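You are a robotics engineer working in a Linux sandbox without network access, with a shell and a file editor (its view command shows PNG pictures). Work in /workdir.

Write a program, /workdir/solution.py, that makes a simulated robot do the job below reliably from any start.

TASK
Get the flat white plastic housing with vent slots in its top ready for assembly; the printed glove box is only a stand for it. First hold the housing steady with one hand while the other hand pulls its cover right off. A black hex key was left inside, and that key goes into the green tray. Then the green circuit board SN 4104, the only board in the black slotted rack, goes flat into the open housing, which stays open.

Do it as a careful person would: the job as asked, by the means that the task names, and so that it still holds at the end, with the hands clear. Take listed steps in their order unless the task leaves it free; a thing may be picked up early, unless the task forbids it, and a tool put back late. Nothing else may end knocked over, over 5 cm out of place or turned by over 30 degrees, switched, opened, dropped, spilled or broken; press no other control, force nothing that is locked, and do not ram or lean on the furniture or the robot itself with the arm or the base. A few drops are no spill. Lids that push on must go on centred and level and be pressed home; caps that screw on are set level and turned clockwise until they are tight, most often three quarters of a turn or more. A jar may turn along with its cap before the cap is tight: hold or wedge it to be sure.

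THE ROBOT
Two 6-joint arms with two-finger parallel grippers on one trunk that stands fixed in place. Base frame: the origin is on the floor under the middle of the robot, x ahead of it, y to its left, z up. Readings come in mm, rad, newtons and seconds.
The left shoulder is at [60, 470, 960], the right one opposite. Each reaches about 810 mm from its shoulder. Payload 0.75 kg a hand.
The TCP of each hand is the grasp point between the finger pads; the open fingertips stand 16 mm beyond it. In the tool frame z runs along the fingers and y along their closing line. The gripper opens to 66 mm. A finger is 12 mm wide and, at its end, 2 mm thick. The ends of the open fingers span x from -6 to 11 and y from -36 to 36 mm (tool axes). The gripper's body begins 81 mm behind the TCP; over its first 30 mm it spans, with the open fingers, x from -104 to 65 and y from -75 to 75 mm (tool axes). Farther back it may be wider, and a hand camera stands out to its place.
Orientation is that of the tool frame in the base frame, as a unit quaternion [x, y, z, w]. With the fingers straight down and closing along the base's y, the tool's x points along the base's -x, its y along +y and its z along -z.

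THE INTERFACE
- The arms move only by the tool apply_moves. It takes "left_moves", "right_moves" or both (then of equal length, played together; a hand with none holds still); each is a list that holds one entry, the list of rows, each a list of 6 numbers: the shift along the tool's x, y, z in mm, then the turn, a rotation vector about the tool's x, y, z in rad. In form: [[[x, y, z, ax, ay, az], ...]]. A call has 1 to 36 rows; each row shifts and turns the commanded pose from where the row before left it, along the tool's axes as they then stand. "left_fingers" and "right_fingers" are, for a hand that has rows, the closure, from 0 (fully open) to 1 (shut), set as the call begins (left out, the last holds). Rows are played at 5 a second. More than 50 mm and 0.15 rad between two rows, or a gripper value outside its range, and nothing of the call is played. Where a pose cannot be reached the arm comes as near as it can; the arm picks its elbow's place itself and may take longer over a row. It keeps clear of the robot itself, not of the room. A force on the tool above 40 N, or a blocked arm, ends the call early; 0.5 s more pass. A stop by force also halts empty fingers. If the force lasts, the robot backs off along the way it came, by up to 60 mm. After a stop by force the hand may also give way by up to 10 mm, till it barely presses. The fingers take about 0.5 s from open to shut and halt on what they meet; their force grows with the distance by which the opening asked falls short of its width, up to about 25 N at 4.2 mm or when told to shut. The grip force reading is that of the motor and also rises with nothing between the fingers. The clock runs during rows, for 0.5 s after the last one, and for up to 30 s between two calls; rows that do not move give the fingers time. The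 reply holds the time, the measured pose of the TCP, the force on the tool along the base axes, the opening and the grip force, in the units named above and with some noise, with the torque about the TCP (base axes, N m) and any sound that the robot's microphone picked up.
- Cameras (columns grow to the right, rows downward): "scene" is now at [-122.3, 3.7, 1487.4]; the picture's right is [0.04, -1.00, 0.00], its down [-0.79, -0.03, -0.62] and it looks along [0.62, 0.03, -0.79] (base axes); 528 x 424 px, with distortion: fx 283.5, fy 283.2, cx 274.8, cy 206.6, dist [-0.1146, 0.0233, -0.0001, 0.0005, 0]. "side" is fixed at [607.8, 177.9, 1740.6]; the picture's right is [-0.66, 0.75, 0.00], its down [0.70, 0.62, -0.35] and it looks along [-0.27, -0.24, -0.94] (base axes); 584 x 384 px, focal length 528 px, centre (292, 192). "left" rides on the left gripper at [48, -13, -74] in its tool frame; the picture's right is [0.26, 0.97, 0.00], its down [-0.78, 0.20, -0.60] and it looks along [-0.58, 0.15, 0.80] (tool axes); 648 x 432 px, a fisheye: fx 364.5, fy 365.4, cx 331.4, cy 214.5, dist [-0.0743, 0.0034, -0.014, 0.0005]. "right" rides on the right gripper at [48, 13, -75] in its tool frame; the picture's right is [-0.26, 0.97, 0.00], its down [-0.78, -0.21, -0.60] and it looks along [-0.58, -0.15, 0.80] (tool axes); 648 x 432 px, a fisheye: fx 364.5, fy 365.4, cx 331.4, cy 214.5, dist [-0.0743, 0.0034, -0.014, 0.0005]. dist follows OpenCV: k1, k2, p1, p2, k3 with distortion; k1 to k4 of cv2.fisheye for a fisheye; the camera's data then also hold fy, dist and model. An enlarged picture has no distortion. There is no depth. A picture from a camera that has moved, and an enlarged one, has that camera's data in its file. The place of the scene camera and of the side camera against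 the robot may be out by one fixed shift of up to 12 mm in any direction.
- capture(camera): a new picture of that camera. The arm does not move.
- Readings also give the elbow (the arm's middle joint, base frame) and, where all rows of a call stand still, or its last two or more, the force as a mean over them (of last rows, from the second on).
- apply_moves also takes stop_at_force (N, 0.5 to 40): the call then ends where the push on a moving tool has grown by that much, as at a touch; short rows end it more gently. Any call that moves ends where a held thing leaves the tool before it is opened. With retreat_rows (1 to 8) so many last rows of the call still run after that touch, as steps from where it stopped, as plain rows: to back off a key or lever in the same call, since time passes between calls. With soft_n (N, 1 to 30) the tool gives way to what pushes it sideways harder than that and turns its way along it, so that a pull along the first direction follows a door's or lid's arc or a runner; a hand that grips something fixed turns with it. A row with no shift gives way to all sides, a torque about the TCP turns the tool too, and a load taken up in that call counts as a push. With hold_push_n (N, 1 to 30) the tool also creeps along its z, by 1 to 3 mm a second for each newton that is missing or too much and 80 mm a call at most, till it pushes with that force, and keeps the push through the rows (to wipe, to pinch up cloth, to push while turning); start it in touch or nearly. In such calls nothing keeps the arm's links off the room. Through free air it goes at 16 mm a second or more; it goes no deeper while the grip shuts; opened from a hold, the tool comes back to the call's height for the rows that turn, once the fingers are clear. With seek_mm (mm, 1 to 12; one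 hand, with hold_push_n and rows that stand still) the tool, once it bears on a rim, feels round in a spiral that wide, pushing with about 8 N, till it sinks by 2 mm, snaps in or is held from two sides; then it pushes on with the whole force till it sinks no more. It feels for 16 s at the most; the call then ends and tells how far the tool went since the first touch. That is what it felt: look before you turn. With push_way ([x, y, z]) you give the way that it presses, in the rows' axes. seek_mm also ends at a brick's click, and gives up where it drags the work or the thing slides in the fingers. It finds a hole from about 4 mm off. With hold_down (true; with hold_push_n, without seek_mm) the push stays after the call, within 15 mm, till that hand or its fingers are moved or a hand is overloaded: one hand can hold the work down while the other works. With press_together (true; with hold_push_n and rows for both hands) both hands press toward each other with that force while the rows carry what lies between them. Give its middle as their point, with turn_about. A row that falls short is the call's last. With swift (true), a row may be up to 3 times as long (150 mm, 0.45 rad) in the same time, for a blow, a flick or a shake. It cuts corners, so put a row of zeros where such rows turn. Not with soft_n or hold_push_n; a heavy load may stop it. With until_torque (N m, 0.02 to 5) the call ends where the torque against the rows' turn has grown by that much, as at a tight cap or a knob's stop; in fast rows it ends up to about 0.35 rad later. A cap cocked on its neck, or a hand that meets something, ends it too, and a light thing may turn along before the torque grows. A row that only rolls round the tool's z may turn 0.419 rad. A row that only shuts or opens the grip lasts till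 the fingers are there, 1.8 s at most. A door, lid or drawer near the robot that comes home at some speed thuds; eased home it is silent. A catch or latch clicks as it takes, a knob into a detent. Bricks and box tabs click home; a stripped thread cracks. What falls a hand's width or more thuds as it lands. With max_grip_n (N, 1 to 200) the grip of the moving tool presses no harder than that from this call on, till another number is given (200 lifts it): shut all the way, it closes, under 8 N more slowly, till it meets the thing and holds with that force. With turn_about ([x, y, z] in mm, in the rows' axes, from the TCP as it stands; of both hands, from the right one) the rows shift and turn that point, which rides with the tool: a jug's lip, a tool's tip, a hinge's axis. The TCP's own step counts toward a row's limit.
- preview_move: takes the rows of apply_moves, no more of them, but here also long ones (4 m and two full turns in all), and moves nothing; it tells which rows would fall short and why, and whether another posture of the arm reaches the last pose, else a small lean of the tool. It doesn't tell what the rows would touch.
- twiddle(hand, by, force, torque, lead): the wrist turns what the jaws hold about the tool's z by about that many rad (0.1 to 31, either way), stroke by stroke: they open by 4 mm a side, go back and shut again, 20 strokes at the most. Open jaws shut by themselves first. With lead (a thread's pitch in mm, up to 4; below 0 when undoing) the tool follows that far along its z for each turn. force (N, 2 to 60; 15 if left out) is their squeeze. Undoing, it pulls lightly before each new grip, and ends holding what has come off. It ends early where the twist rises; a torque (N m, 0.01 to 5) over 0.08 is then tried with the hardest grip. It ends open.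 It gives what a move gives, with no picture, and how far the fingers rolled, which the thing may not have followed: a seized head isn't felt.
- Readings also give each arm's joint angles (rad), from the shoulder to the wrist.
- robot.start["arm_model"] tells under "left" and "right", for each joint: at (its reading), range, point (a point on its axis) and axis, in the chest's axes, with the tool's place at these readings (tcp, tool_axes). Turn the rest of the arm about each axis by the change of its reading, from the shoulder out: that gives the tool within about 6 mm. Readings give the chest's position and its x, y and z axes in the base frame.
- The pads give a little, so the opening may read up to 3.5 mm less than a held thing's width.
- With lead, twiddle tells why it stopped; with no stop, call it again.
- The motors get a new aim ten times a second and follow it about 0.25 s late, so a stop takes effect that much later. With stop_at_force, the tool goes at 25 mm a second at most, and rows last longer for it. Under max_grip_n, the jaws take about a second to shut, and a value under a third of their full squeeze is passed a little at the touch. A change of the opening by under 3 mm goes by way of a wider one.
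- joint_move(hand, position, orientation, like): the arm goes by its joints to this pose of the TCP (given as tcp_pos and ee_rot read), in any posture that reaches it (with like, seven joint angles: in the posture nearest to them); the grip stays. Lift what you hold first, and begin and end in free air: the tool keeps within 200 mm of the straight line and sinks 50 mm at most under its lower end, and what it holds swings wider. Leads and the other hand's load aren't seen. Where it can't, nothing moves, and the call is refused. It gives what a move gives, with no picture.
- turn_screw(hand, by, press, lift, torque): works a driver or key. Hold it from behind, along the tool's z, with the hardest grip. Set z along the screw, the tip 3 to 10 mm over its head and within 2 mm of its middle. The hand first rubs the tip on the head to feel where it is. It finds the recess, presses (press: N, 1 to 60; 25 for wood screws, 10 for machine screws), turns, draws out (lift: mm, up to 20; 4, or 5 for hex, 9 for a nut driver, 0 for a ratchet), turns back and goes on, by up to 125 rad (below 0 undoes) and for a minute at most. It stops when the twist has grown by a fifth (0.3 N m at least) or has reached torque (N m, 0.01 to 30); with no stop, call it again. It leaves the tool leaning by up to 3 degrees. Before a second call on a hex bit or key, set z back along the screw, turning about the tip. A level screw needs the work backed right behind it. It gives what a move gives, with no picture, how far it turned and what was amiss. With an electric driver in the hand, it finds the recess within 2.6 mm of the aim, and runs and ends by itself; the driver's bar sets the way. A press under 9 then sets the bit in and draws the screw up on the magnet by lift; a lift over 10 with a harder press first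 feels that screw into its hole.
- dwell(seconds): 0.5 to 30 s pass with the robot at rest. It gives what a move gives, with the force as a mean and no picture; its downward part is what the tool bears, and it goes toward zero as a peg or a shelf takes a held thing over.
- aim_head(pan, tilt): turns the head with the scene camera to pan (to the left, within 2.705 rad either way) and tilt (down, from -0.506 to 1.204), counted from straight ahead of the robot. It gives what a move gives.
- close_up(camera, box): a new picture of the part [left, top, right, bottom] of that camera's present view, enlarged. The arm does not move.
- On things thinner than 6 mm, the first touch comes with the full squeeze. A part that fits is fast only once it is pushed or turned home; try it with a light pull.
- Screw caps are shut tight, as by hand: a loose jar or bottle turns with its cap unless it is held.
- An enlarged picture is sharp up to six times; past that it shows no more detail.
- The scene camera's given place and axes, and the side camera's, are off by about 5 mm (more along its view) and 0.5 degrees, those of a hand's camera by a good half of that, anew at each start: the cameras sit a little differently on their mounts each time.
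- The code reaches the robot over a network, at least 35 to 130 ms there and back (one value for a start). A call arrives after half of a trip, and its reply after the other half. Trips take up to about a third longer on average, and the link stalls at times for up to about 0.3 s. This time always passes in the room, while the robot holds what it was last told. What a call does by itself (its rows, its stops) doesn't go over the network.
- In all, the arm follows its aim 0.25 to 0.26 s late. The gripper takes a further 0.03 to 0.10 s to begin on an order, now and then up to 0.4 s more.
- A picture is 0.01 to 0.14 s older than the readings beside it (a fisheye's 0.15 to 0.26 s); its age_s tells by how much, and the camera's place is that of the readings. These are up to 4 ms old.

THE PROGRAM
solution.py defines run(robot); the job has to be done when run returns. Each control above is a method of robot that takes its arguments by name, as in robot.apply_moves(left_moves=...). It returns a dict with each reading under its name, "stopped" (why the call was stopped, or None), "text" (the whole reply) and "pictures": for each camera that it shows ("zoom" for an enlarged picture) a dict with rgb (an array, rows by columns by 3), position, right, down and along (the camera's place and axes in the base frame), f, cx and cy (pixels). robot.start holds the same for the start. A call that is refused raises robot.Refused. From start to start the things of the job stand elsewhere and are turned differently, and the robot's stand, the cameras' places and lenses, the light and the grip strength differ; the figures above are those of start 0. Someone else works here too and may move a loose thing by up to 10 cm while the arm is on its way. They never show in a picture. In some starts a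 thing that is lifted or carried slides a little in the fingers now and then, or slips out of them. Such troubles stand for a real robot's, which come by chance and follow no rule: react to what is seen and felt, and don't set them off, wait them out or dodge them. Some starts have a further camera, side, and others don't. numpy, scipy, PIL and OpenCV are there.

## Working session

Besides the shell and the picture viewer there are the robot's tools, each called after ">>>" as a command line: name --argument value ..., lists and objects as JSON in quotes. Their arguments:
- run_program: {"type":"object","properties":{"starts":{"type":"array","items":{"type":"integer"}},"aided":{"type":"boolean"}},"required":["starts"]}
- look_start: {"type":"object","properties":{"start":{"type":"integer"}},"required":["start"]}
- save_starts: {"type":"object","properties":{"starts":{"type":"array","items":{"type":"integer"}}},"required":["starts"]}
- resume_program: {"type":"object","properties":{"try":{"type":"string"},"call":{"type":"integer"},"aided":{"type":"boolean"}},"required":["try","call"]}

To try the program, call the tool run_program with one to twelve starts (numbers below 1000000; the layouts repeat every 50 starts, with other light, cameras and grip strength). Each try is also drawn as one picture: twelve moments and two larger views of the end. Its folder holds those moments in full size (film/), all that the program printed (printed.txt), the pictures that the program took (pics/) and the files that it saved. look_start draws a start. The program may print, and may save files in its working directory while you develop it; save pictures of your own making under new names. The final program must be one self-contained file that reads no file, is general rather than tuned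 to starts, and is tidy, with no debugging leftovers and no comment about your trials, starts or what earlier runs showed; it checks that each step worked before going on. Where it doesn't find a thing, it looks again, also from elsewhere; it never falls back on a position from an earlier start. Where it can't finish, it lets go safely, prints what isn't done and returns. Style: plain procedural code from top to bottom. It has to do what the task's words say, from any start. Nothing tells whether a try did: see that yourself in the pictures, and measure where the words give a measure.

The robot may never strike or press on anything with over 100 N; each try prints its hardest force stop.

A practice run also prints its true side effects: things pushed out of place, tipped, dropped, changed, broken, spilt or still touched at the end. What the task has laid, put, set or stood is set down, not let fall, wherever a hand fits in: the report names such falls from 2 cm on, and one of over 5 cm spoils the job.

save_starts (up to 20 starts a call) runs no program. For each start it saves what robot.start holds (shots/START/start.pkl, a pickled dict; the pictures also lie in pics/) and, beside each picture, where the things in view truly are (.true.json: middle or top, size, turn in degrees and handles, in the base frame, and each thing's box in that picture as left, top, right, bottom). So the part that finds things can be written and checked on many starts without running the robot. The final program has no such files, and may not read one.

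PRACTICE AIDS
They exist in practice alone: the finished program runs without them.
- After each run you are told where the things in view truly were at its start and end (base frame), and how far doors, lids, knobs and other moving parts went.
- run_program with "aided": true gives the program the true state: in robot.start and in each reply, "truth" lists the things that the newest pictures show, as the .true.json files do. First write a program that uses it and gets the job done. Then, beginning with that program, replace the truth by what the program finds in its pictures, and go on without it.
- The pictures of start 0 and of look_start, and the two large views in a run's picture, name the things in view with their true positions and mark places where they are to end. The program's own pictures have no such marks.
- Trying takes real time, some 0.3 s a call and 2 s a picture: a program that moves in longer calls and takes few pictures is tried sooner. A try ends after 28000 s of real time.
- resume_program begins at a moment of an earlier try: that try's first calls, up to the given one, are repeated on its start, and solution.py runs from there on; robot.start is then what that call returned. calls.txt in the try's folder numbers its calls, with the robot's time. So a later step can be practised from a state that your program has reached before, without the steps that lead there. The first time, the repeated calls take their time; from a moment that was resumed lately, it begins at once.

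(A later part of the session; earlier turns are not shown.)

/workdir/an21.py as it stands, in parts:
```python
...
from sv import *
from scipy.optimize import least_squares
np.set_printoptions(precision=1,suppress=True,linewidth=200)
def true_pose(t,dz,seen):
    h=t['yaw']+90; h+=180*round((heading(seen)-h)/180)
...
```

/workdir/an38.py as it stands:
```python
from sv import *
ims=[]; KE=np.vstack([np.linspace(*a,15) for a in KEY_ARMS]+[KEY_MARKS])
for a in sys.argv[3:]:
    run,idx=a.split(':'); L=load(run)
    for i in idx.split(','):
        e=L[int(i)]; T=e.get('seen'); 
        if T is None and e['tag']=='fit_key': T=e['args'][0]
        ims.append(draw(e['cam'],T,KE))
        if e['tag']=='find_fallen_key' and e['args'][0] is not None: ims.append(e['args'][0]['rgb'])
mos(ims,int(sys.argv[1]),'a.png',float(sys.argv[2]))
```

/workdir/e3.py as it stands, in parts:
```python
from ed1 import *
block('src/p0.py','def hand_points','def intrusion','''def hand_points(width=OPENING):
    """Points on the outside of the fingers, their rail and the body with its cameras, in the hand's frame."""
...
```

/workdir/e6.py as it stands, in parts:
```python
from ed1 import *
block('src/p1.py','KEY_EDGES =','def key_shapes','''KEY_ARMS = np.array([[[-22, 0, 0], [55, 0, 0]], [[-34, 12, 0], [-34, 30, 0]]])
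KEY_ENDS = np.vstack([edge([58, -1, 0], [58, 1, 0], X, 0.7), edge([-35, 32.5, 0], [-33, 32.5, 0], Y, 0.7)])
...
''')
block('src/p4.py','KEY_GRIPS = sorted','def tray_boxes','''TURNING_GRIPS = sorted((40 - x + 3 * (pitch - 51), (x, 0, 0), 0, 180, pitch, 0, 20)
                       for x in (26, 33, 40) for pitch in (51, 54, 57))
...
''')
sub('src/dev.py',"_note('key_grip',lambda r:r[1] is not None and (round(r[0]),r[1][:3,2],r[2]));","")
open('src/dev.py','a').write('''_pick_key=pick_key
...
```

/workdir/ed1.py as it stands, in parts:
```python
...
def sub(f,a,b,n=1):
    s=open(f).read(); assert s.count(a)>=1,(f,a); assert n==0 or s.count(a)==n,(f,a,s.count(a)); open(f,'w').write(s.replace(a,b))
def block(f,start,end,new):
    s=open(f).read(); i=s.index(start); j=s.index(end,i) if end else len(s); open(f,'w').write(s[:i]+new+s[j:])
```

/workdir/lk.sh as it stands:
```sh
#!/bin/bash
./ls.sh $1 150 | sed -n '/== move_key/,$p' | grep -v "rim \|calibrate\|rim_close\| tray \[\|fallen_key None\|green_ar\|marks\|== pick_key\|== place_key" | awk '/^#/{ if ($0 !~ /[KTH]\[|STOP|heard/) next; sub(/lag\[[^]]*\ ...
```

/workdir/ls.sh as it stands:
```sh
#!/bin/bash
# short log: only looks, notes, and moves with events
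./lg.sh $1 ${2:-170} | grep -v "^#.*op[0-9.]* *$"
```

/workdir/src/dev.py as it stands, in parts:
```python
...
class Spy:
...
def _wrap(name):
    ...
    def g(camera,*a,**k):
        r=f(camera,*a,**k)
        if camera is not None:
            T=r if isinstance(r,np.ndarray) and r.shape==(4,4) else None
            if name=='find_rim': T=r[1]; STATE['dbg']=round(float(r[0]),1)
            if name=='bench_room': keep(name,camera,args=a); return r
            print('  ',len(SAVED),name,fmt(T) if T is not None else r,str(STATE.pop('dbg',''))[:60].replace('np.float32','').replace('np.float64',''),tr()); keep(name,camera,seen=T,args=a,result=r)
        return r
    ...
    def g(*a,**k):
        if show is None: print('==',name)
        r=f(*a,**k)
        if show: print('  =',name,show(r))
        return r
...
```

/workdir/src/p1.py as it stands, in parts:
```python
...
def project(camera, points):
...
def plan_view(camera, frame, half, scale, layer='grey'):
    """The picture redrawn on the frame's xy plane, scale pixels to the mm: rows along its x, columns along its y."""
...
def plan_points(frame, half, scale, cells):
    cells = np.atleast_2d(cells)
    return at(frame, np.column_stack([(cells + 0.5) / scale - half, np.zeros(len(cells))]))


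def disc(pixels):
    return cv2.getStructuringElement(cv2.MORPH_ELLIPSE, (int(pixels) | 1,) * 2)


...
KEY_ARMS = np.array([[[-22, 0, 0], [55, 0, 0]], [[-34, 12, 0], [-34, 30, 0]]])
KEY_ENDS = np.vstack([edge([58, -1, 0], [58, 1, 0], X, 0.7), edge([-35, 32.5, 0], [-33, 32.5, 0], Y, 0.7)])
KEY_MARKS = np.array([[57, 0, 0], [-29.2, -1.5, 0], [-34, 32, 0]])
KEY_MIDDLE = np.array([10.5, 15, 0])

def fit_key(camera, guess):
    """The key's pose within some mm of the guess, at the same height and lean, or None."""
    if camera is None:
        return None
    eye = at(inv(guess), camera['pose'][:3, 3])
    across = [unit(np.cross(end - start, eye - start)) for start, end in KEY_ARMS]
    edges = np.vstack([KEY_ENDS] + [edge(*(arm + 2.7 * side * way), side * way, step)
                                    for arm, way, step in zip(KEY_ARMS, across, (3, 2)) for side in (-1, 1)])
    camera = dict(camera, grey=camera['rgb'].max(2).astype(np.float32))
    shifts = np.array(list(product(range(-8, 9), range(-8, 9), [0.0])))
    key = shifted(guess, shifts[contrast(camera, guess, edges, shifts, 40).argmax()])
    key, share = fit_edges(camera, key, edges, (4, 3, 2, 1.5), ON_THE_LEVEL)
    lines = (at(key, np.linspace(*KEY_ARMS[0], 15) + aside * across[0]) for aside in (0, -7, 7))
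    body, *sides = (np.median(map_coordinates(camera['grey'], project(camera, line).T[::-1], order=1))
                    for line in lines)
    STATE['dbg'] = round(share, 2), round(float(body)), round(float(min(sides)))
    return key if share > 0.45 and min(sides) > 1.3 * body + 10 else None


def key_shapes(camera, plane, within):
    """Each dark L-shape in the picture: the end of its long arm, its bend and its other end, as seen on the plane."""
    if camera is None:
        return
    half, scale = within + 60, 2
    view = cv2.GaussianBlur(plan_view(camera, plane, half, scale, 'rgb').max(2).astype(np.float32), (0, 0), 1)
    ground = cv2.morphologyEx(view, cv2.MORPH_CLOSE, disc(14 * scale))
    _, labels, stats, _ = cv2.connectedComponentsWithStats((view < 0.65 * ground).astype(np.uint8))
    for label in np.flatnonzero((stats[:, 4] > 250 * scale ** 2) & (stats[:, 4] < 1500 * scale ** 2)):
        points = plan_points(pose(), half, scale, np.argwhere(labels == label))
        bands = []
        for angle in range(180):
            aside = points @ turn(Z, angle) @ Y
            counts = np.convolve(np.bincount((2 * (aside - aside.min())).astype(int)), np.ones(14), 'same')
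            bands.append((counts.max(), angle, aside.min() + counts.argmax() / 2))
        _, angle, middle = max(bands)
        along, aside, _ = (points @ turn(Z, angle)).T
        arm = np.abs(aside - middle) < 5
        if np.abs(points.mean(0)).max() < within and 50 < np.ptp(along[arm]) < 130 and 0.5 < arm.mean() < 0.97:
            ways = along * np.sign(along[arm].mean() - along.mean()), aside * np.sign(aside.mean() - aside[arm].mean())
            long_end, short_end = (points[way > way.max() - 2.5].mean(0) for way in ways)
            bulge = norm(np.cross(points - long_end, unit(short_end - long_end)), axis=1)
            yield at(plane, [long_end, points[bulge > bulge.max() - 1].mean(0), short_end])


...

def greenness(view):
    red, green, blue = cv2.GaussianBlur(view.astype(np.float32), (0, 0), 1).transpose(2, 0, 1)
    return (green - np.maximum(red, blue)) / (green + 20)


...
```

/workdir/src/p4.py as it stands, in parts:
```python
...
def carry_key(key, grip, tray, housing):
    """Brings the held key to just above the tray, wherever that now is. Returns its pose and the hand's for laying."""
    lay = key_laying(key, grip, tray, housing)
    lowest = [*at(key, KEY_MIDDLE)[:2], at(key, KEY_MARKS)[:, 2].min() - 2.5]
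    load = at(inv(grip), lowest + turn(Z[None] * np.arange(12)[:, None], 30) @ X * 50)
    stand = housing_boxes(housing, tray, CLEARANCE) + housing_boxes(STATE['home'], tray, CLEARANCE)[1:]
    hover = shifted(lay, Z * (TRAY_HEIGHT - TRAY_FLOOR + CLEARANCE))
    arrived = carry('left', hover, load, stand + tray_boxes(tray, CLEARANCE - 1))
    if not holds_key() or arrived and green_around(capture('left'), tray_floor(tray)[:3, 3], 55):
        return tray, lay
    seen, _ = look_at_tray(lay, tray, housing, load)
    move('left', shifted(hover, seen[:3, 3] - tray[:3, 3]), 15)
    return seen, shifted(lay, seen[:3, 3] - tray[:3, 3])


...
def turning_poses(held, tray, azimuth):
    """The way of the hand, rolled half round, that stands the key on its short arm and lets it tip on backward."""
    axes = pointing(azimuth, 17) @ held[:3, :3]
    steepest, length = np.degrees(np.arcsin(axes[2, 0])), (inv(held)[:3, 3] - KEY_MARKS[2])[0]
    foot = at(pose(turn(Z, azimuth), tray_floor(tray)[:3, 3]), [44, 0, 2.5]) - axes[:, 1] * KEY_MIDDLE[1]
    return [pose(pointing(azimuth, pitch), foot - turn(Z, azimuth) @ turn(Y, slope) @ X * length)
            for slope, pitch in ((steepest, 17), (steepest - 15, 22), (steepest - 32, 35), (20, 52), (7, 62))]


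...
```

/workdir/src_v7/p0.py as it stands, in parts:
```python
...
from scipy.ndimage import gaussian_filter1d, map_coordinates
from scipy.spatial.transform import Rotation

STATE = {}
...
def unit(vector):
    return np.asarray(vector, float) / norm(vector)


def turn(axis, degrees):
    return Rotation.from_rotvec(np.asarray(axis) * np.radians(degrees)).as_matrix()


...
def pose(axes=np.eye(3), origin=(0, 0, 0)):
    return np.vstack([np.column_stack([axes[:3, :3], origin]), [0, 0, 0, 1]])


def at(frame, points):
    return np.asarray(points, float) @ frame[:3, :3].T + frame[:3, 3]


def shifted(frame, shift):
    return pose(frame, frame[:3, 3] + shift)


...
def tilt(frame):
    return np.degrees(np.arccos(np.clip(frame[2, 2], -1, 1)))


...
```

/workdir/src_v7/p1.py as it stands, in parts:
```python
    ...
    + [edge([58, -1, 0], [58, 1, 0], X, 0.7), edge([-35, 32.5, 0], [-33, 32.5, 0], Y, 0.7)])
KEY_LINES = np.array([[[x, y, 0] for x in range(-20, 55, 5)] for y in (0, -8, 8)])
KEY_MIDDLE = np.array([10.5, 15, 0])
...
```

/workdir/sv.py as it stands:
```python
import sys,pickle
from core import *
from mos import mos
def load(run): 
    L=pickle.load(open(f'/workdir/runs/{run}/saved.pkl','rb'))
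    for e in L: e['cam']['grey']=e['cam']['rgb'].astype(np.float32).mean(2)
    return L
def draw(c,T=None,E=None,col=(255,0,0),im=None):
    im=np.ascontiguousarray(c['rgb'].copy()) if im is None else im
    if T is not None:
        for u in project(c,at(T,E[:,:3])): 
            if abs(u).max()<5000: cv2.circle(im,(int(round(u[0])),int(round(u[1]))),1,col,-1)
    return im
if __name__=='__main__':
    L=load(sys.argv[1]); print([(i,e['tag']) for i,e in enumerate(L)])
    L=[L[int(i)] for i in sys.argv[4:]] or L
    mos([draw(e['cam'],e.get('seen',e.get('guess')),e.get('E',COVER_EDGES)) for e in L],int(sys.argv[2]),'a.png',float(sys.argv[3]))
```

>>> run_program --starts '[23,27,28,34,35,36]' --aided true

```text
start 23: the program ran to its end; ended at 747 s after 434 calls; force stops 0; side effects: hex key tipped; picture: runs/038_start23/film.png
truly, at the start (base frame, mm): board housing middle [340.0, 50.0, 880.0], turned -90.0 degrees; green pass tray top [338.0, 277.0, 804.0], turned 123.0 degrees; circuit board middle [359.0, -220.0, 868.0], turned -90.0 degrees; near housing well top [340.0, 50.0, 870.0], turned -90.0 degrees; housing cover middle [340.0, 50.0, 897.0], turned -90.0 degrees; board rack middle [340.0, -220.0, 830.0], turned -90.0 degrees; box of nitrile gloves middle [340.0, 50.0, 833.0], turned -90.0 degrees; parts tray middle [532.0, 80.0, 811.0], turned -90.0 degrees; pass tray middle [338.0, 277.0, 812.0], turned 123.0 degrees; radio module middle [532.0, 175.0, 819.0], turned -2.0 degrees; firmware button middle [585.0, -345.0, 833.0], slid to -0.0 (shut 0.0, open 4.0); belt direction switch middle [578.0, 350.0, 886.0], turned to -25.0 degrees (shut -25.0, open 25.0); belt stop button middle [590.0, 410.0, 868.0], slid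 to -0.0 (shut 0.0, open 4.0)
truly, at the end (base frame, mm): board housing middle [339.0, 47.0, 880.0], turned -89.0 degrees; hex key middle [326.0, 288.0, 806.0], turned 95.0 degrees; green pass tray top [325.0, 286.0, 804.0], turned 123.0 degrees; circuit board middle [359.0, -220.0, 868.0], turned -90.0 degrees; near housing well top [339.0, 47.0, 870.0], turned -89.0 degrees; housing cover middle [379.0, 538.0, 803.0], turned -58.0 degrees; pass tray middle [325.0, 286.0, 812.0], turned 123.0 degrees
truly, parts that move: firmware button slides from 0 (shut) to 4 (open) mm: -0 at the start, -0 to -0 on the way, -0 at the end; belt direction switch turns from -25 (shut) to 25 (open) degrees: -25 at the start, -25 to -25 on the way, -25 at the end; belt stop button slides from 0 (shut) to 4 (open) mm: -0 at the start, -0 to -0 on the way, -0 at the end; main switch turns from 0 (shut) to 90 (open) degrees: 90 at the start, 90 to 90 on the way, 90 at the end; belt start button slides from 0 (shut) to 4 (open) mm: -0 at the start, -0 to -0 on the way, -0 at the end; reset button slides from 0 (shut) to 4 (open) mm: -0 at the start, -0 to -0 on the way, -0 at the end; belt speed dial turns from 0 (shut) to 180 (open) degrees: 90 at the start, 90 to 90 on the way, 90 at the end; shuttle switch turns from -25 (shut) to 25 (open) degrees: -25 at the start, -25 to -25 on the way, -25 at the end
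Trouble? DROP 161
Done drop 2 [335.0, 282.0, 806.0] 0 -0.9999999999994783
Done flip 2 [329.0, 272.0, 806.0] 180 0.9999999999994783
Trouble? DROP 90
Done drop 2 [327.0, 282.0, 806.0] 180 0.9999999999994783
Trouble? DROP 165
Done drop 2 [326.0, 288.0, 806.0] 180 0.9999999999994783

start 27: the program ran to its end; ended at 1586 s after 966 calls; force stops 0; side effects: hex key tipped; picture: runs/038_start27/film.png
truly, at the start (base frame, mm): board housing middle [359.0, 50.0, 880.0], turned -90.0 degrees; green pass tray top [364.0, 295.0, 804.0], turned 13.0 degrees; circuit board middle [377.0, -220.0, 868.0], turned -90.0 degrees; near housing well top [359.0, 50.0, 870.0], turned -90.0 degrees; housing cover middle [359.0, 50.0, 897.0], turned -90.0 degrees; box of nitrile gloves middle [359.0, 50.0, 833.0], turned -90.0 degrees; board rack middle [359.0, -220.0, 830.0], turned -90.0 degrees; pass tray middle [364.0, 295.0, 812.0], turned 13.0 degrees; radio module middle [551.0, 175.0, 819.0], turned -2.0 degrees; parts tray middle [551.0, 80.0, 811.0], turned -90.0 degrees; belt direction switch middle [628.0, 350.0, 886.0], turned to -25.0 degrees (shut -25.0, open 25.0)
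truly, at the end (base frame, mm): board housing middle [358.0, 48.0, 880.0], turned -89.0 degrees; hex key middle [358.0, 207.0, 806.0], turned 122.0 degrees; green pass tray top [330.0, 296.0, 804.0], turned 14.0 degrees; circuit board middle [377.0, -220.0, 868.0], turned -90.0 degrees; near housing well top [358.0, 48.0, 870.0], turned -89.0 degrees; housing cover middle [420.0, 541.0, 803.0], turned -60.0 degrees; pass tray middle [330.0, 296.0, 812.0], turned 14.0 degrees
truly, parts that move: belt direction switch turns from -25 (shut) to 25 (open) degrees: -25 at the start, -25 to -25 on the way, -25 at the end; belt stop button slides from 0 (shut) to 4 (open) mm: -0 at the start, -0 to -0 on the way, -0 at the end; shuttle switch turns from -25 (shut) to 25 (open) degrees: -25 at the start, -25 to -25 on the way, -25 at the end; belt start button slides from 0 (shut) to 4 (open) mm: -0 at the start, -0 to -0 on the way, -0 at the end; reset button slides from 0 (shut) to 4 (open) mm: -0 at the start, -0 to -0 on the way, -0 at the end; firmware button slides from 0 (shut) to 4 (open) mm: -0 at the start, -0 to -0 on the way, -0 at the end; main switch turns from 0 (shut) to 90 (open) degrees: 90 at the start, 90 to 90 on the way, 90 at the end; belt speed dial turns from 0 (shut) to 180 (open) degrees: 90 at the start, 90 to 90 on the way, 90 at the end
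Trouble? DROP 120
Trouble: the left hand has lost what it held.
Done drop 4 [361.0, 301.0, 806.0] 0 -0.9999999999994763
Trouble: the left hand has lost what it held.
Trouble: the left hand has lost what it held.
Done flip 4 [354.0, 298.0, 806.0] 180 0.9999999999994763
Trouble? DROP 154
Done drop 4 [337.0, 284.0, 806.0] 180 0.9999999999994763
Trouble? DROP 177
Trouble: the key is not in sight.
Trouble: the key is not in sight.
Trouble: the key is not in sight.
Trouble: the key is not in sight.
Trouble: the key is not in sight.
Trouble: the key is not in sight.
Not done drop 7 [358.0, 207.0, 806.0] 83 0.9999999999994763

start 28: the program ran to its end; ended at 1474 s after 933 calls; force stops 0; side effects: hex key tipped; picture: runs/038_start28/film.png
truly, at the start (base frame, mm): board housing middle [440.0, 98.0, 880.0], turned -90.0 degrees; green pass tray top [425.0, 409.0, 804.0], turned -27.0 degrees; circuit board middle [458.0, -172.0, 868.0], turned -90.0 degrees; near housing well top [440.0, 98.0, 870.0], turned -90.0 degrees; housing cover middle [440.0, 98.0, 897.0], turned -90.0 degrees; board rack middle [440.0, -172.0, 830.0], turned -90.0 degrees; box of nitrile gloves middle [440.0, 98.0, 833.0], turned -90.0 degrees; pass tray middle [425.0, 409.0, 812.0], turned -27.0 degrees; belt direction switch middle [628.0, 350.0, 886.0], turned to -25.0 degrees (shut -25.0, open 25.0); parts tray middle [632.0, 128.0, 811.0], turned -90.0 degrees; belt stop button middle [640.0, 410.0, 868.0], slid to -0.0 (shut 0.0, open 4.0); radio module middle [632.0, 223.0, 819.0], turned -2.0 degrees
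truly, at the end (base frame, mm): board housing middle [426.0, 64.0, 880.0], turned -90.0 degrees; hex key middle [479.0, 415.0, 806.0], turned 131.0 degrees; green pass tray top [455.0, 400.0, 804.0], turned -27.0 degrees; circuit board middle [458.0, -172.0, 868.0], turned -90.0 degrees; near housing well top [426.0, 64.0, 870.0], turned -90.0 degrees; housing cover middle [439.0, 680.0, 803.0], turned -74.0 degrees; pass tray middle [455.0, 400.0, 812.0], turned -27.0 degrees
truly, parts that move: belt direction switch turns from -25 (shut) to 25 (open) degrees: -25 at the start, -25 to -25 on the way, -25 at the end; belt stop button slides from 0 (shut) to 4 (open) mm: -0 at the start, -0 to -0 on the way, -0 at the end; shuttle switch turns from -25 (shut) to 25 (open) degrees: -25 at the start, -25 to -25 on the way, -25 at the end; belt start button slides from 0 (shut) to 4 (open) mm: -0 at the start, -0 to -0 on the way, -0 at the end; reset button slides from 0 (shut) to 4 (open) mm: -0 at the start, -0 to -0 on the way, -0 at the end; belt speed dial turns from 0 (shut) to 180 (open) degrees: 90 at the start, 90 to 90 on the way, 90 at the end; main switch turns from 0 (shut) to 90 (open) degrees: 90 at the start, 90 to 90 on the way, 90 at the end; firmware button slides from 0 (shut) to 4 (open) mm: -0 at the start, -0 to -0 on the way, -0 at the end
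Trouble? DROP 90
Trouble: the key is not in sight.
Trouble: the key is not in sight.
Trouble: the key is not in sight.
Trouble: the key is not in sight.
Trouble: the key is not in sight.
Done drop 7 [428.0, 413.0, 806.0] 0 -0.9999999999990725
Done flip 2 [428.0, 403.0, 806.0] 180 0.9999999999990725
Trouble: the left hand has lost what it held.
Done drop 3 [440.0, 405.0, 806.0] 180 0.9999999999990725
Trouble? DROP 120 K[424, 185, 854]/106/103
Trouble: the key is not in sight.
Trouble: the key is not in sight.
Done drop 4 [479.0, 415.0, 806.0] 180 0.9999999999990725

start 34: the program ran to its end; ended at 694 s after 477 calls; force stops 0; side effects: hex key tipped; picture: runs/038_start34/film.png
truly, at the start (base frame, mm): board housing middle [440.0, 54.0, 880.0], turned -90.0 degrees; green pass tray top [450.0, 287.0, 804.0], turned -74.0 degrees; circuit board middle [459.0, -216.0, 868.0], turned -90.0 degrees; near housing well top [440.0, 54.0, 870.0], turned -90.0 degrees; housing cover middle [440.0, 54.0, 897.0], turned -90.0 degrees; box of nitrile gloves middle [440.0, 54.0, 833.0], turned -90.0 degrees; board rack middle [440.0, -216.0, 830.0], turned -90.0 degrees; pass tray middle [450.0, 287.0, 812.0], turned -74.0 degrees; parts tray middle [632.0, 84.0, 811.0], turned -90.0 degrees; radio module middle [632.0, 179.0, 819.0], turned -2.0 degrees; firmware button middle [635.0, -295.0, 833.0], slid to -0.0 (shut 0.0, open 4.0); belt direction switch middle [628.0, 400.0, 886.0], turned to -25.0 degrees (shut -25.0, open 25.0)
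truly, at the end (base frame, mm): board housing middle [431.0, 44.0, 880.0], turned -89.0 degrees; hex key middle [445.0, 274.0, 806.0], turned -59.0 degrees; green pass tray top [450.0, 288.0, 804.0], turned -74.0 degrees; circuit board middle [459.0, -216.0, 868.0], turned -90.0 degrees; near housing well top [431.0, 44.0, 870.0], turned -89.0 degrees; housing cover middle [424.0, 532.0, 803.0], turned -76.0 degrees
truly, parts that move: firmware button slides from 0 (shut) to 4 (open) mm: -0 at the start, -0 to -0 on the way, -0 at the end; belt direction switch turns from -25 (shut) to 25 (open) degrees: -25 at the start, -25 to -25 on the way, -25 at the end; shuttle switch turns from -25 (shut) to 25 (open) degrees: -25 at the start, -25 to -25 on the way, -25 at the end; belt stop button slides from 0 (shut) to 4 (open) mm: -0 at the start, -0 to -0 on the way, -0 at the end; reset button slides from 0 (shut) to 4 (open) mm: -0 at the start, -0 to -0 on the way, -0 at the end; belt start button slides from 0 (shut) to 4 (open) mm: -0 at the start, -0 to -0 on the way, -0 at the end; belt speed dial turns from 0 (shut) to 180 (open) degrees: 90 at the start, 90 to 90 on the way, 90 at the end; main switch turns from 0 (shut) to 90 (open) degrees: 90 at the start, 90 to 90 on the way, 90 at the end
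Trouble? DROP 90
Trouble: the key is not in sight.
Trouble: the key is not in sight.
Trouble: the key is not in sight.
Trouble: the key is not in sight.
Trouble: the key is not in sight.
Not done drop 7 [445.0, 274.0, 806.0] 180 -0.9999999999998855

start 35: the program ran to its end; ended at 1023 s after 609 calls; force stops 0; side effects: hex key tipped; picture: runs/038_start35/film.png
truly, at the start (base frame, mm): board housing middle [490.0, 2.0, 880.0], turned -90.0 degrees; green pass tray top [438.0, 307.0, 804.0], turned -62.0 degrees; circuit board middle [509.0, -268.0, 868.0], turned -90.0 degrees; near housing well top [490.0, 2.0, 870.0], turned -90.0 degrees; housing cover middle [490.0, 2.0, 897.0], turned -90.0 degrees; box of nitrile gloves middle [490.0, 2.0, 833.0], turned -90.0 degrees; pass tray middle [438.0, 307.0, 812.0], turned -62.0 degrees; board rack middle [490.0, -268.0, 830.0], turned -90.0 degrees; radio module middle [682.0, 127.0, 819.0], turned -2.0 degrees; parts tray middle [682.0, 32.0, 811.0], turned -90.0 degrees; belt direction switch middle [678.0, 350.0, 886.0], turned to -25.0 degrees (shut -25.0, open 25.0)
truly, at the end (base frame, mm): board housing middle [492.0, -9.0, 880.0], turned -90.0 degrees; hex key middle [447.0, 288.0, 806.0], turned -91.0 degrees; green pass tray top [442.0, 303.0, 804.0], turned -62.0 degrees; circuit board middle [509.0, -268.0, 868.0], turned -90.0 degrees; near housing well top [492.0, -9.0, 870.0], turned -90.0 degrees; housing cover middle [453.0, 561.0, 803.0], turned -76.0 degrees
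truly, parts that move: belt direction switch turns from -25 (shut) to 25 (open) degrees: -25 at the start, -25 to -25 on the way, -25 at the end; belt stop button slides from 0 (shut) to 4 (open) mm: -0 at the start, -0 to -0 on the way, -0 at the end; reset button slides from 0 (shut) to 4 (open) mm: -0 at the start, -0 to -0 on the way, -0 at the end; belt start button slides from 0 (shut) to 4 (open) mm: -0 at the start, -0 to -0 on the way, -0 at the end; belt speed dial turns from 0 (shut) to 180 (open) degrees: 90 at the start, 90 to 90 on the way, 90 at the end; firmware button slides from 0 (shut) to 4 (open) mm: -0 at the start, -0 to -0 on the way, -0 at the end; shuttle switch turns from -25 (shut) to 25 (open) degrees: -25 at the start, -25 to -25 on the way, -25 at the end; main switch turns from 0 (shut) to 90 (open) degrees: 90 at the start, 90 to 90 on the way, 90 at the end
Trouble? DROP 50
Done drop 3 [441.0, 301.0, 806.0] 0 -0.9999999999956273
Done flip 2 [439.0, 295.0, 806.0] 180 0.9999999999956273
Trouble? DROP 75
Done drop 2 [441.0, 302.0, 806.0] 180 0.9999999999956273
Trouble? DROP 62
Done drop 5 [447.0, 288.0, 806.0] 180 0.9999999999956273

start 36: the program ran to its end; ended at 1288 s after 737 calls; force stops 0; side effects: hex key tipped; picture: runs/038_start36/film.png
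truly, at the start (base frame, mm): board housing middle [440.0, -7.0, 880.0], turned -90.0 degrees; green pass tray top [430.0, 289.0, 804.0], turned 160.0 degrees; circuit board middle [458.0, -277.0, 868.0], turned -90.0 degrees; near housing well top [440.0, -7.0, 870.0], turned -90.0 degrees; housing cover middle [440.0, -7.0, 897.0], turned -90.0 degrees; box of nitrile gloves middle [440.0, -7.0, 833.0], turned -90.0 degrees; pass tray middle [430.0, 289.0, 812.0], turned 160.0 degrees; board rack middle [440.0, -277.0, 830.0], turned -90.0 degrees; radio module middle [632.0, 118.0, 819.0], turned -2.0 degrees; parts tray middle [632.0, 23.0, 811.0], turned -90.0 degrees; belt direction switch middle [628.0, 350.0, 886.0], turned to -25.0 degrees (shut -25.0, open 25.0); belt stop button middle [640.0, 410.0, 868.0], slid to -0.0 (shut 0.0, open 4.0)
truly, at the end (base frame, mm): board housing middle [448.0, -16.0, 880.0], turned -91.0 degrees; hex key middle [471.0, 267.0, 806.0], turned -89.0 degrees; green pass tray top [468.0, 272.0, 804.0], turned 159.0 degrees; circuit board middle [458.0, -277.0, 868.0], turned -90.0 degrees; near housing well top [448.0, -16.0, 870.0], turned -91.0 degrees; housing cover middle [431.0, 549.0, 803.0], turned -75.0 degrees
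truly, parts that move: belt direction switch turns from -25 (shut) to 25 (open) degrees: -25 at the start, -25 to -25 on the way, -25 at the end; belt stop button slides from 0 (shut) to 4 (open) mm: -0 at the start, -0 to -0 on the way, -0 at the end; shuttle switch turns from -25 (shut) to 25 (open) degrees: -25 at the start, -25 to -25 on the way, -25 at the end; reset button slides from 0 (shut) to 4 (open) mm: -0 at the start, -0 to -0 on the way, -0 at the end; belt start button slides from 0 (shut) to 4 (open) mm: -0 at the start, -0 to -0 on the way, -0 at the end; firmware button slides from 0 (shut) to 4 (open) mm: -0 at the start, -0 to -0 on the way, -0 at the end; main switch turns from 0 (shut) to 90 (open) degrees: 90 at the start, 90 to 90 on the way, 90 at the end; belt speed dial turns from 0 (shut) to 180 (open) degrees: 90 at the start, 90 to 90 on the way, 90 at the end
Trouble: the left hand has lost what it held.
Trouble? DROP 50
Done drop 3 [436.0, 292.0, 806.0] 0 -0.9999999999980312
Done flip 3 [440.0, 274.0, 806.0] 180 0.9999999999980312
Trouble? DROP 75
Done drop 4 [459.0, 272.0, 806.0] 180 0.9999999999980312
Trouble? DROP 120
Trouble: the left hand has lost what it held.
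Done drop 5 [471.0, 267.0, 806.0] 180 0.9999999999980312
```

```bash
cd /workdir && ./lk.sh 27 | sed -n '1,/Done flip/p' | cut -c1-130 | head -70; for s in 27 28 34; do grep -n "not in sight" -B3 runs/038_start$s/log.txt | grep -o " [0-9]* find_fallen_key" | tr -d '\n' | sed 's/find_fallen_key//g'; echo; done
```

```text
== move_key
 16 fit_key [340.5 41.9 882.8] h91.5 t180.0 (0.92,81,208) 
 17 key [340.5 41.9 882.8] h91.5 t180.0 
 = grip [-0 -0 0.8] [0 -0.3 -0.9] 20
 18 fit_key [340 42.1 882.8] h91.5 t180.0 (0.9,47,203) 
#125 202s l n0 [341 42 882] F5 op5.2 H[358,45,880]/-89/0 
#126 204s l n6 [340 42 920] F11 op5.2 K[356,46,909]/-89/1 
#127 206s l n5 [332 158 925] F17 op5.2 K[346,165,915]/-74/0 
#128 207s l n1 [333 158 916] F8 op5.2 K[346,166,906]/-74/0 
#129 209s l n0 [333 159 915] F8 op20.1 K[364,161,837]/-21/133 
Trouble? DROP 120 
== move_key
 23 fit_key [375.6 178.4 855.5] h159.2 t45.9 (1.0,36,123) 
 24 fallen_key [375.6 178.4 855.5] h159.2 t45.9 
 = grip [-32.2 23.7 -1.7] [-0 -0 -1] 20
 25 fit_key [375.3 178.5 855.5] h159.8 t45.9 (0.61,45,115) 
#159 261s lP n1 [387 149 877] F14 op20.8 K[386,221,802]/-5/0 
#161 263s l n1 [387 150 876] F8 op20.8 H[359,47,879]/-89/0 
== move_key
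 31 fit_key [395.9 210.8 813.1] h175.2 t161.6 (0.96,76,131) 
 32 fallen_key [395.9 210.8 813.1] h175.2 t161.6 
 = grip [-0 0.3 0.8] [-0.3 0 -0.9] 20
 33 fit_key [399 211 813.1] h175.6 t161.6 (0.73,59,106) 
#191 318s l n3 [398 211 827] F8 op32.7 T[363,298,812]/14/0 
Trouble: the left hand has lost what it held.
== move_key
 39 fit_key [393.4 213 819.2] h175.6 t157.9 (0.93,71,124) 
 40 fallen_key [393.4 213 819.2] h175.6 t157.9 
 = grip [-0.1 0.3 0.8] [-0.3 0 -0.9] 20
 41 fit_key [396.8 211.4 819.2] h176.8 t157.9 (0.76,59,112) 
#234 389s l n6 [396 212 844] F9 op5.3 K[384,221,832]/-4/3 
#235 391s l n6 [374 291 862] F18 op5.3 K[362,301,850]/-5/3 
#237 393s l n6 [375 292 830] F8 op5.3 K[363,301,819]/-5/3 
#238 395s lP n4 [375 291 818] F8 op5.3 K[362,301,807]/-5/3 
#239 396s lP n1 [375 291 817] F9 op5.3 K[362,301,806]/-5/0 
 44 fit_key [370.7 291 816.8] h175.1 t180.0 (1.0,74,152) 
 45 key [370.7 291 816.8] h175.1 t180.0 
Done drop 4 [361.0,301.0,806.0] 0 -0.9999999999994763
== move_key
 51 fit_key [369.6 291.6 815.1] h175.2 t180.0 (0.93,71,162) 
 52 fallen_key [369.6 291.6 815.1] h175.2 t180.0 
 = grip [-0 -0 2.5] [-0 0 -1] 20
 53 fit_key [371.8 291.5 815.1] h175.3 t180.0 (0.9,50,144) 
#279 460s l n0 [372 291 814] F10 op5.2 T[363,296,812]/14/0 
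#280 462s l n6 [370 291 846] F11 op5.2 K[360,301,838]/-6/0 
#281 466s l n18 [354 291 847] F14 op5.2 K[363,301,839]/-65/0 
#283 468s l n4 [355 291 829] F8 op5.2 K[363,301,821]/-65/0 
#284 470s lP n4 [355 291 816] F7 op5.2 K[363,301,808]/-65/0 
#285 471s lP n1 [355 291 814] F9 op5.2 K[363,301,806]/-65/0 
 56 fit_key [354.2 290.9 816.8] h115.4 t180.0 (1.0,71,145) 
 57 key [354.2 290.9 816.8] h115.4 t180.0 
== move_key
 63 fit_key [352.8 290.6 813.5] h115.1 t180.0 (0.92,69,151) 
 64 fallen_key [352.8 290.6 813.5] h115.1 t180.0 
 = grip [33 -0 -0.6] [0.3 -0.6 -0.8] 20
 65 fit_key [355.1 290 813.5] h115.2 t180.0 (0.77,71,162) 
#324 531s l n0 [344 319 818] F8 op5.2 T[361,294,812]/14/0 K[364,299,807]/-67/1 
#325 533s l n6 [345 319 850] F11 op5.2 K[365,300,838]/-66/1 
== turn_key_over
#326 535s l n7 [344 319 947] F12 op5.2 K[366,300,935]/-65/3 
#328 548s l n57 [379 285 1006] F14 op5.1 K[364,270,977]/-89/116 
#329 551s l n7 [380 285 911] F6 op5.1 K[365,270,881]/-89/116 
#330 552s l n5 [379 285 885] F5 op5.1 K[364,269,856]/-89/116 
#331 554s lP n5 [379 298 873] F8 op4.5 K[362,281,845]/-96/126 
Trouble: the left hand has lost what it held.
#333 559s l n4 [379 311 947] F11 op0.0 K[365,298,806]/-90/180 
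== move_key
 71 fit_key [378.5 293.4 816.4] h89.8 t0.0 (0.9,71,151) 
 72 fallen_key [378.5 293.4 816.4] h89.8 t0.0 
 = grip [-0 -0 -0.8] [0 0.3 -0.9] 20
 144  160  176  192  208  224 
 35  53  71  88  106  195  213 
 34  50  66  82  98 
```

```bash
cd /workdir && python3 an38.py 6 0.42 038_start27:131,132,136 038_start28:21,22,27,181,182,186 038_start34:22,23,27; grep "fit_key\|marks" runs/038_start28/log.txt | sed -n 3,10p | cut -c1-120;  grep "fit_key\|marks" runs/038_start34/log.txt | sed -n 3,10p | cut -c1-120; ./lk.sh 34 | grep -B2 -A3 DROP | cut -c1-100
```

```text
      marks [384.7 196.4 876.9 429.2 119.  814.7 464.1 136.9 871.7]
      marks [385.5 196.6 878.5 443.6 139.1 894.1 462.1 141.1 891.2]
      marks [384.6 196.9 876.4 417.1 122.5 748.  466.3 140.5 870.5]
      marks [384.1 192.1 876.8 429.  114.8 825.9 462.  130.8 874.6]
      marks [385.1 191.1 873.6 444.2 134.1 898.  462.4 133.4 888.9]
   45 fit_key None (0.3, 84, 232) 
      marks [385.5 192.2 876.4 417.  111.3 745.1 466.  133.3 870.5]
      marks [384.9 192.1 874.5 430.3 113.7 820.6 463.8 131.  874.1]
      marks [406.9 276.  818.8 435.8 195.7 842.5 442.9 188.6 813. ]
   105 fit_key [426.6 223.8 834. ] h110.8 t97.6 (0.81, 86, 171) 
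   107 fit_key [423.5 233.9 834. ] h111.4 t97.6 (0.69, 102, 145) 
   110 fit_key [461.7 264.2 818.5] h120.3 t0.0 (1.0, 79, 157) 
#128 201s l n1 [425 112 916] F8 op5.3 K[437,136,904]/-70/1 
#129 204s l n0 [425 112 916] F4 op20.2 K[425,236,806]/-68/97 
Trouble? DROP 90 
== move_key
Trouble: the key is not in sight.
== move_key
```

View /workdir/a.png

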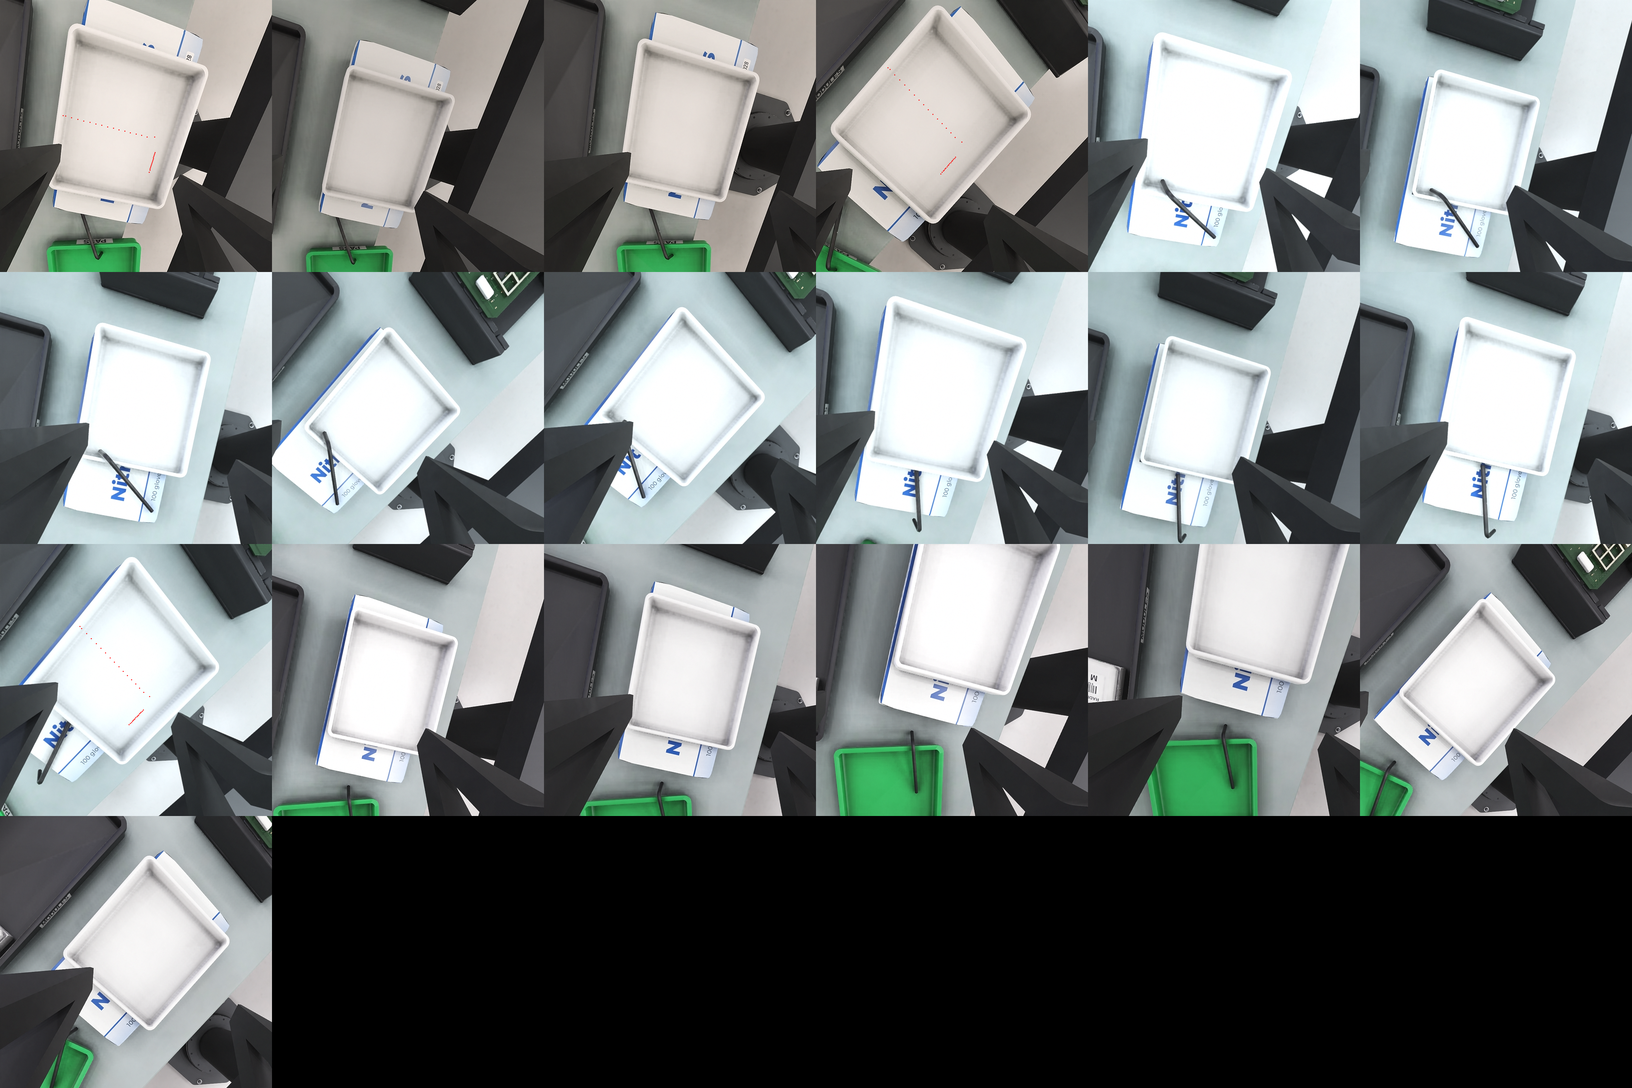

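```bash
cd /workdir && cat > e7.py <<'E'
from ed1 import *
block('src/p1.py','def key_shapes','def greenness','''def dark_bars(camera, plane, within, scale=2):
    """Each thin dark shape of about the key's size: its pixels, and the ends of its straight part on the plane."""
    if camera is None:
        return
    half = within + 60
    view = cv2.GaussianBlur(plan_view(camera, plane, half, scale, 'rgb').max(2).astype(np.float32), (0, 0), 1)
    ground = cv2.morphologyEx(view, cv2.MORPH_CLOSE, disc(12 * scale))
    _, labels, stats, _ = cv2.connectedComponentsWithStats((view < 0.68 * ground).astype(np.uint8))
    for label in np.flatnonzero((stats[:, 4] > 200 * scale ** 2) & (stats[:, 4] < 1500 * scale ** 2)):
        points = plan_points(pose(), half, scale, np.argwhere(labels == label))
        bands = []
        for angle in range(180):
            aside = points @ turn(Z, angle) @ Y
            counts = np.convolve(np.bincount((2 * (aside - aside.min())).astype(int)), np.ones(12))
            bands.append((counts.max(), angle, aside.min() + counts.argmax() / 2 - 2.5))
        _, angle, middle = max(bands)
        along, aside, _ = (points @ turn(Z, angle)).T
        arm = np.abs(aside - middle) < 5
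        if np.abs(points.mean(0)).max() < within and 50 < np.ptp(along[arm]) < 135 and arm.mean() > 0.45:
            ends = at(plane @ pose(turn(Z, angle)), [[along[arm].min(), middle, 0], [along[arm].max(), middle, 0]])
            yield project(camera, at(plane, points[np.linspace(0, len(points) - 1, 200).astype(int)])), ends


def shape_misses(key, shapes):
    """How far (mm) the key's middle line lies from the dark shapes (camera, pixels), and they from it."""
    gaps = [cdist(pixels, project(camera, at(key, KEY_LINE))) * norm((key - camera['pose'])[:3, 3]) / camera['f']
            for camera, pixels in shapes]
    return np.concatenate([gap.min(axis) for gap in gaps for axis in (0, 1)])


def key_guesses(ends, shapes, rolls):
    """Poses of the key with its long arm along the ends, those that cover the shapes best first."""
    way = unit(ends[1] - ends[0])
    line = pose(np.column_stack([way, unit(np.cross(Z, way)), np.cross(way, unit(np.cross(Z, way)))]), ends.mean(0))
    guesses = [line @ pose(turn(Z, back)) @ pose(turn(X, roll), X * shift)
               for back in (0, 180) for roll in rolls for shift in (-18, -11, -4)]
    return sorted(guesses, key=lambda guess: shape_misses(guess, shapes).mean())


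def find_key(camera, floor, within):
    """The pose of a key that lies flat on the floor, or None."""
    for pixels, ends in dark_bars(camera, shifted(floor, Z * 2.5), within):
        key = key_guesses(ends, [(camera, pixels)], (0, 180))[0]
        key = fit_key(camera, key) if shape_misses(key, [(camera, pixels)]).mean() < 3.5 else None
        if key is not None:
            return key
    return None


def settle_key(guess, shapes):
    """How far the key's pose that covers the shapes best is from them, and that pose."""
    def moved(change):
        return guess @ pose(Rotation.from_rotvec(change[:3] / 30).as_matrix(), change[3:])

    fit = least_squares(lambda change: shape_misses(moved(change), shapes), np.zeros(6), loss='soft_l1', max_nfev=30)
    return fit.fun.mean(), moved(fit.x)


def find_fallen_key(camera, other, plane, within):
    """The pose of a key at any height and lean, by two pictures from different places, or None."""
    for (pixels, ends), (other_pixels, other_ends) in product(*(dark_bars(c, plane, within) for c in (camera, other))):
        eyes, shapes = np.array([camera['pose'], other['pose']])[:, :3, 3], [(camera, pixels), (other, other_pixels)]
        other_ends = other_ends if (ends[1] - ends[0]) @ (other_ends[1] - other_ends[0]) > 0 else other_ends[::-1]
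        ends = np.array([eyes[0] + rays[0] * np.linalg.lstsq(rays.T, eyes[1] - eyes[0], rcond=None)[0][0]
                         for rays in np.stack([ends, other_ends], 1) - eyes])
        miss, key = min((settle_key(guess, shapes) for guess in key_guesses(ends, shapes, range(0, 360, 30))[:4]),
                        key=lambda fit: fit[0])
        if abs(key[2, 2]) > 0.98:
            key = pose(Rotation.align_vectors([Z * key[2, 2]], [key[:3, 2]])[0].as_matrix() @ key[:3, :3], key[:3, 3])
        STATE['miss'] = round(float(miss), 2)
        if miss < 1.8 and abs(key[2, 3] - plane[2, 3]) < 90 and fit_key(camera, key) is not None:
            return key
    return None


''')
sub('src/p1.py','''KEY_MARKS = np.array([[57, 0, 0], [-29.2, -1.5, 0], [-34, 32, 0]])
''','''KEY_LINE = np.vstack([np.linspace([56, 0, 0], [-24, 0, 0], 33), [[-27, 0.5, 0], [-30, 2, 0], [-32, 4, 0], [-33.5, 7, 0]],
                      np.linspace([-34, 10, 0], [-34, 31, 0], 9)])
''')
sub('src/p1.py','''    """The key's pose within some mm of the guess, at the same height and lean, or None."""''','''    """The key's pose within some mm of the guess, at the same height and lean, or None.

    The origin is on the long arm beside the centre of mass, and x runs to that arm's end.
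    """''')
sub('src/p0.py','from scipy.spatial.transform','from scipy.optimize import least_squares\nfrom scipy.spatial.distance import cdist\nfrom scipy.spatial.transform')
sub('src/p4.py','KEY_MARKS[2]','KEY_LINE[-1]')
sub('src/p4.py','KEY_MARKS','KEY_LINE',0)
sub('src/exp4.py','KEY_MARKS','KEY_LINE',0)
sub('an38.py','KE=np.vstack([np.linspace(*a,15) for a in KEY_ARMS]+[KEY_MARKS])','KE=KEY_LINE')
sub('src/dev.py',"str(STATE.pop('dbg',''))","str((STATE.pop('dbg',''),STATE.pop('miss','')))")
E
python3 e7.py; ./mk.sh exp4.py; cat > an39.py <<'E'
from sv import *
import glob,time
np.set_printoptions(precision=0,suppress=True,linewidth=200)
for d in sorted(glob.glob('runs/038*')):
    L=load(d[5:]); G={}; t0=time.time()
    for i,e in enumerate(L):
        if e['tag']!='find_fallen_key': continue
        k=e['truth']['hex key']; g=G.setdefault((tuple(np.array(k['centre'])//4*4),k['tilt']//4*4),[k,[]])
        if len(g[1])>=12: continue
        o=e['args'][0]
        if o is not None: o['grey']=o['rgb'].mean(2).astype(np.float32)
        r=find_fallen_key(e['cam'],*e['args']); m=STATE.pop('miss',None)
        g[1].append(('.' if m is None else f'{i}:x{m:.1f}') if r is None else f"{i}:{m:.1f}/{180-tilt(r):.0f}/{(at(r,KEY_MIDDLE)-k['centre'])[2]:.0f}")
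    print(d,round(time.time()-t0))
    for k,o in G.values():
        if k['tilt'] not in (0,180) or not '/' in ''.join(o): print('  ',[int(a) for a in k['centre']],k['tilt'],*o)
    print('   flat:',*[a.split(':')[1] for k,o in G.values() if k['tilt'] in (0,180) for a in o if a!='.'])
E
python3 an39.py
```

```text
runs/038_start23 16
   [362, 271, 806] 0 . . 25:x1.9
   [315, 211, 822] 160 . 78:x7.1 .
   flat: x1.9 1.8/0/0 1.7/180/5 1.7/180/4 1.6/180/13 x1.9 1.7/180/6
runs/038_start27 63
   [364, 161, 837] 133 . 24:1.5/134/15
   [386, 221, 802] 0 . 30:x2.8 32:x2.1 . 38:x2.5 40:x2.0
   [357, 213, 805] 57 . 98:x1.7 100:1.7/55/10
   [358, 207, 806] 83 . 133:x7.2 134:1.5/84/16 . 137:x3.3 138:1.6/83/9 . . 142:x4.9 143:x5.5 . .
   flat: x2.8 x2.1 x2.5 x2.0 x2.0 1.6/16/24 x2.1 1.7/0/8 x2.2 1.7/180/12 x2.1 1.7/180/9 x1.9 1.7/180/10 x1.9 1.6/0/13 x1.9 1.7/180/9 x1.8 1.7/180/11
runs/038_start28 40
   [427, 154, 872] 84 . 23:1.7/77/7 . . . 28:1.6/80/10 29:1.3/109/-39 . . 33:1.7/76/7 34:1.4/104/-47 .
   [440, 405, 806] 180 . . . 177:x1.9
   [422, 184, 854] 89 .
   [418, 183, 855] 65 183:x2.7
   [422, 184, 854] 83 .
   [425, 185, 854] 98 .
   [426, 185, 854] 100 .
   [424, 185, 854] 91 188:x3.1 . .
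   [428, 186, 855] 109 . .
   [422, 184, 854] 76 .
   [420, 184, 855] 68 . .
   [429, 186, 855] 113 193:x2.0 .
   [424, 185, 854] 80 .
   [428, 186, 854] 99 201:x1.9 .
   [429, 186, 854] 102 .
   [430, 186, 855] 105 206:x2.1
   [425, 185, 854] 79 . .
   [429, 186, 854] 93 211:x2.0
   [428, 186, 854] 90 .
   [426, 185, 855] 75 .
   [433, 187, 855] 109 219:x1.9
   flat: 1.2/112/16 x1.9 1.3/69/17 1.8/180/9 x1.8 1.7/180/6 1.2/112/26 1.7/180/7 x1.9
runs/038_start34 11
   [425, 236, 806] 97 . . 24:1.2/99/15 25:1.4/89/13 . . 29:x6.3 30:1.3/89/12 32:x399980.9 33:1.3/98/12 34:1.5/91/14 .
   flat:
runs/038_start35 36
   [469, 45, 890] 22 22:x2.1 23:x8.2 . . 28:1.6/23/9
   [477, -21, 872] 0 34:x1.8
   [469, 33, 873] 101 91:1.5/105/10 92:x2.9 . . 97:1.6/113/3
   [440, 306, 806] 0 . 120:x1.3 . 123:x1.9
   flat: x1.8 1.8/0/7 x1.4 1.7/160/10 1.8/164/8 x6.9 x59708.5 1.8/180/16 x1.3 1.8/180/14 x1.3 1.7/0/5 x1.3 x1.9 x1.3 1.8/180/4
runs/038_start36 32
   [426, 47, 885] 16 28:1.7/36/1 30:x1.9
   [435, 49, 883] 64 76:1.6/60/17 77:1.8/63/18 . . 82:1.6/60/20
   [378, 168, 802] 180 . . 117:x3064900.1
   [371, 190, 814] 48 . . 125:1.7/49/22
   flat: 1.7/0/16 x1.8 1.8/13/15 1.7/180/15 1.6/180/15 1.6/0/17 1.7/180/16 1.7/166/20 x3064900.1 1.7/0/21 1.7/180/19
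```

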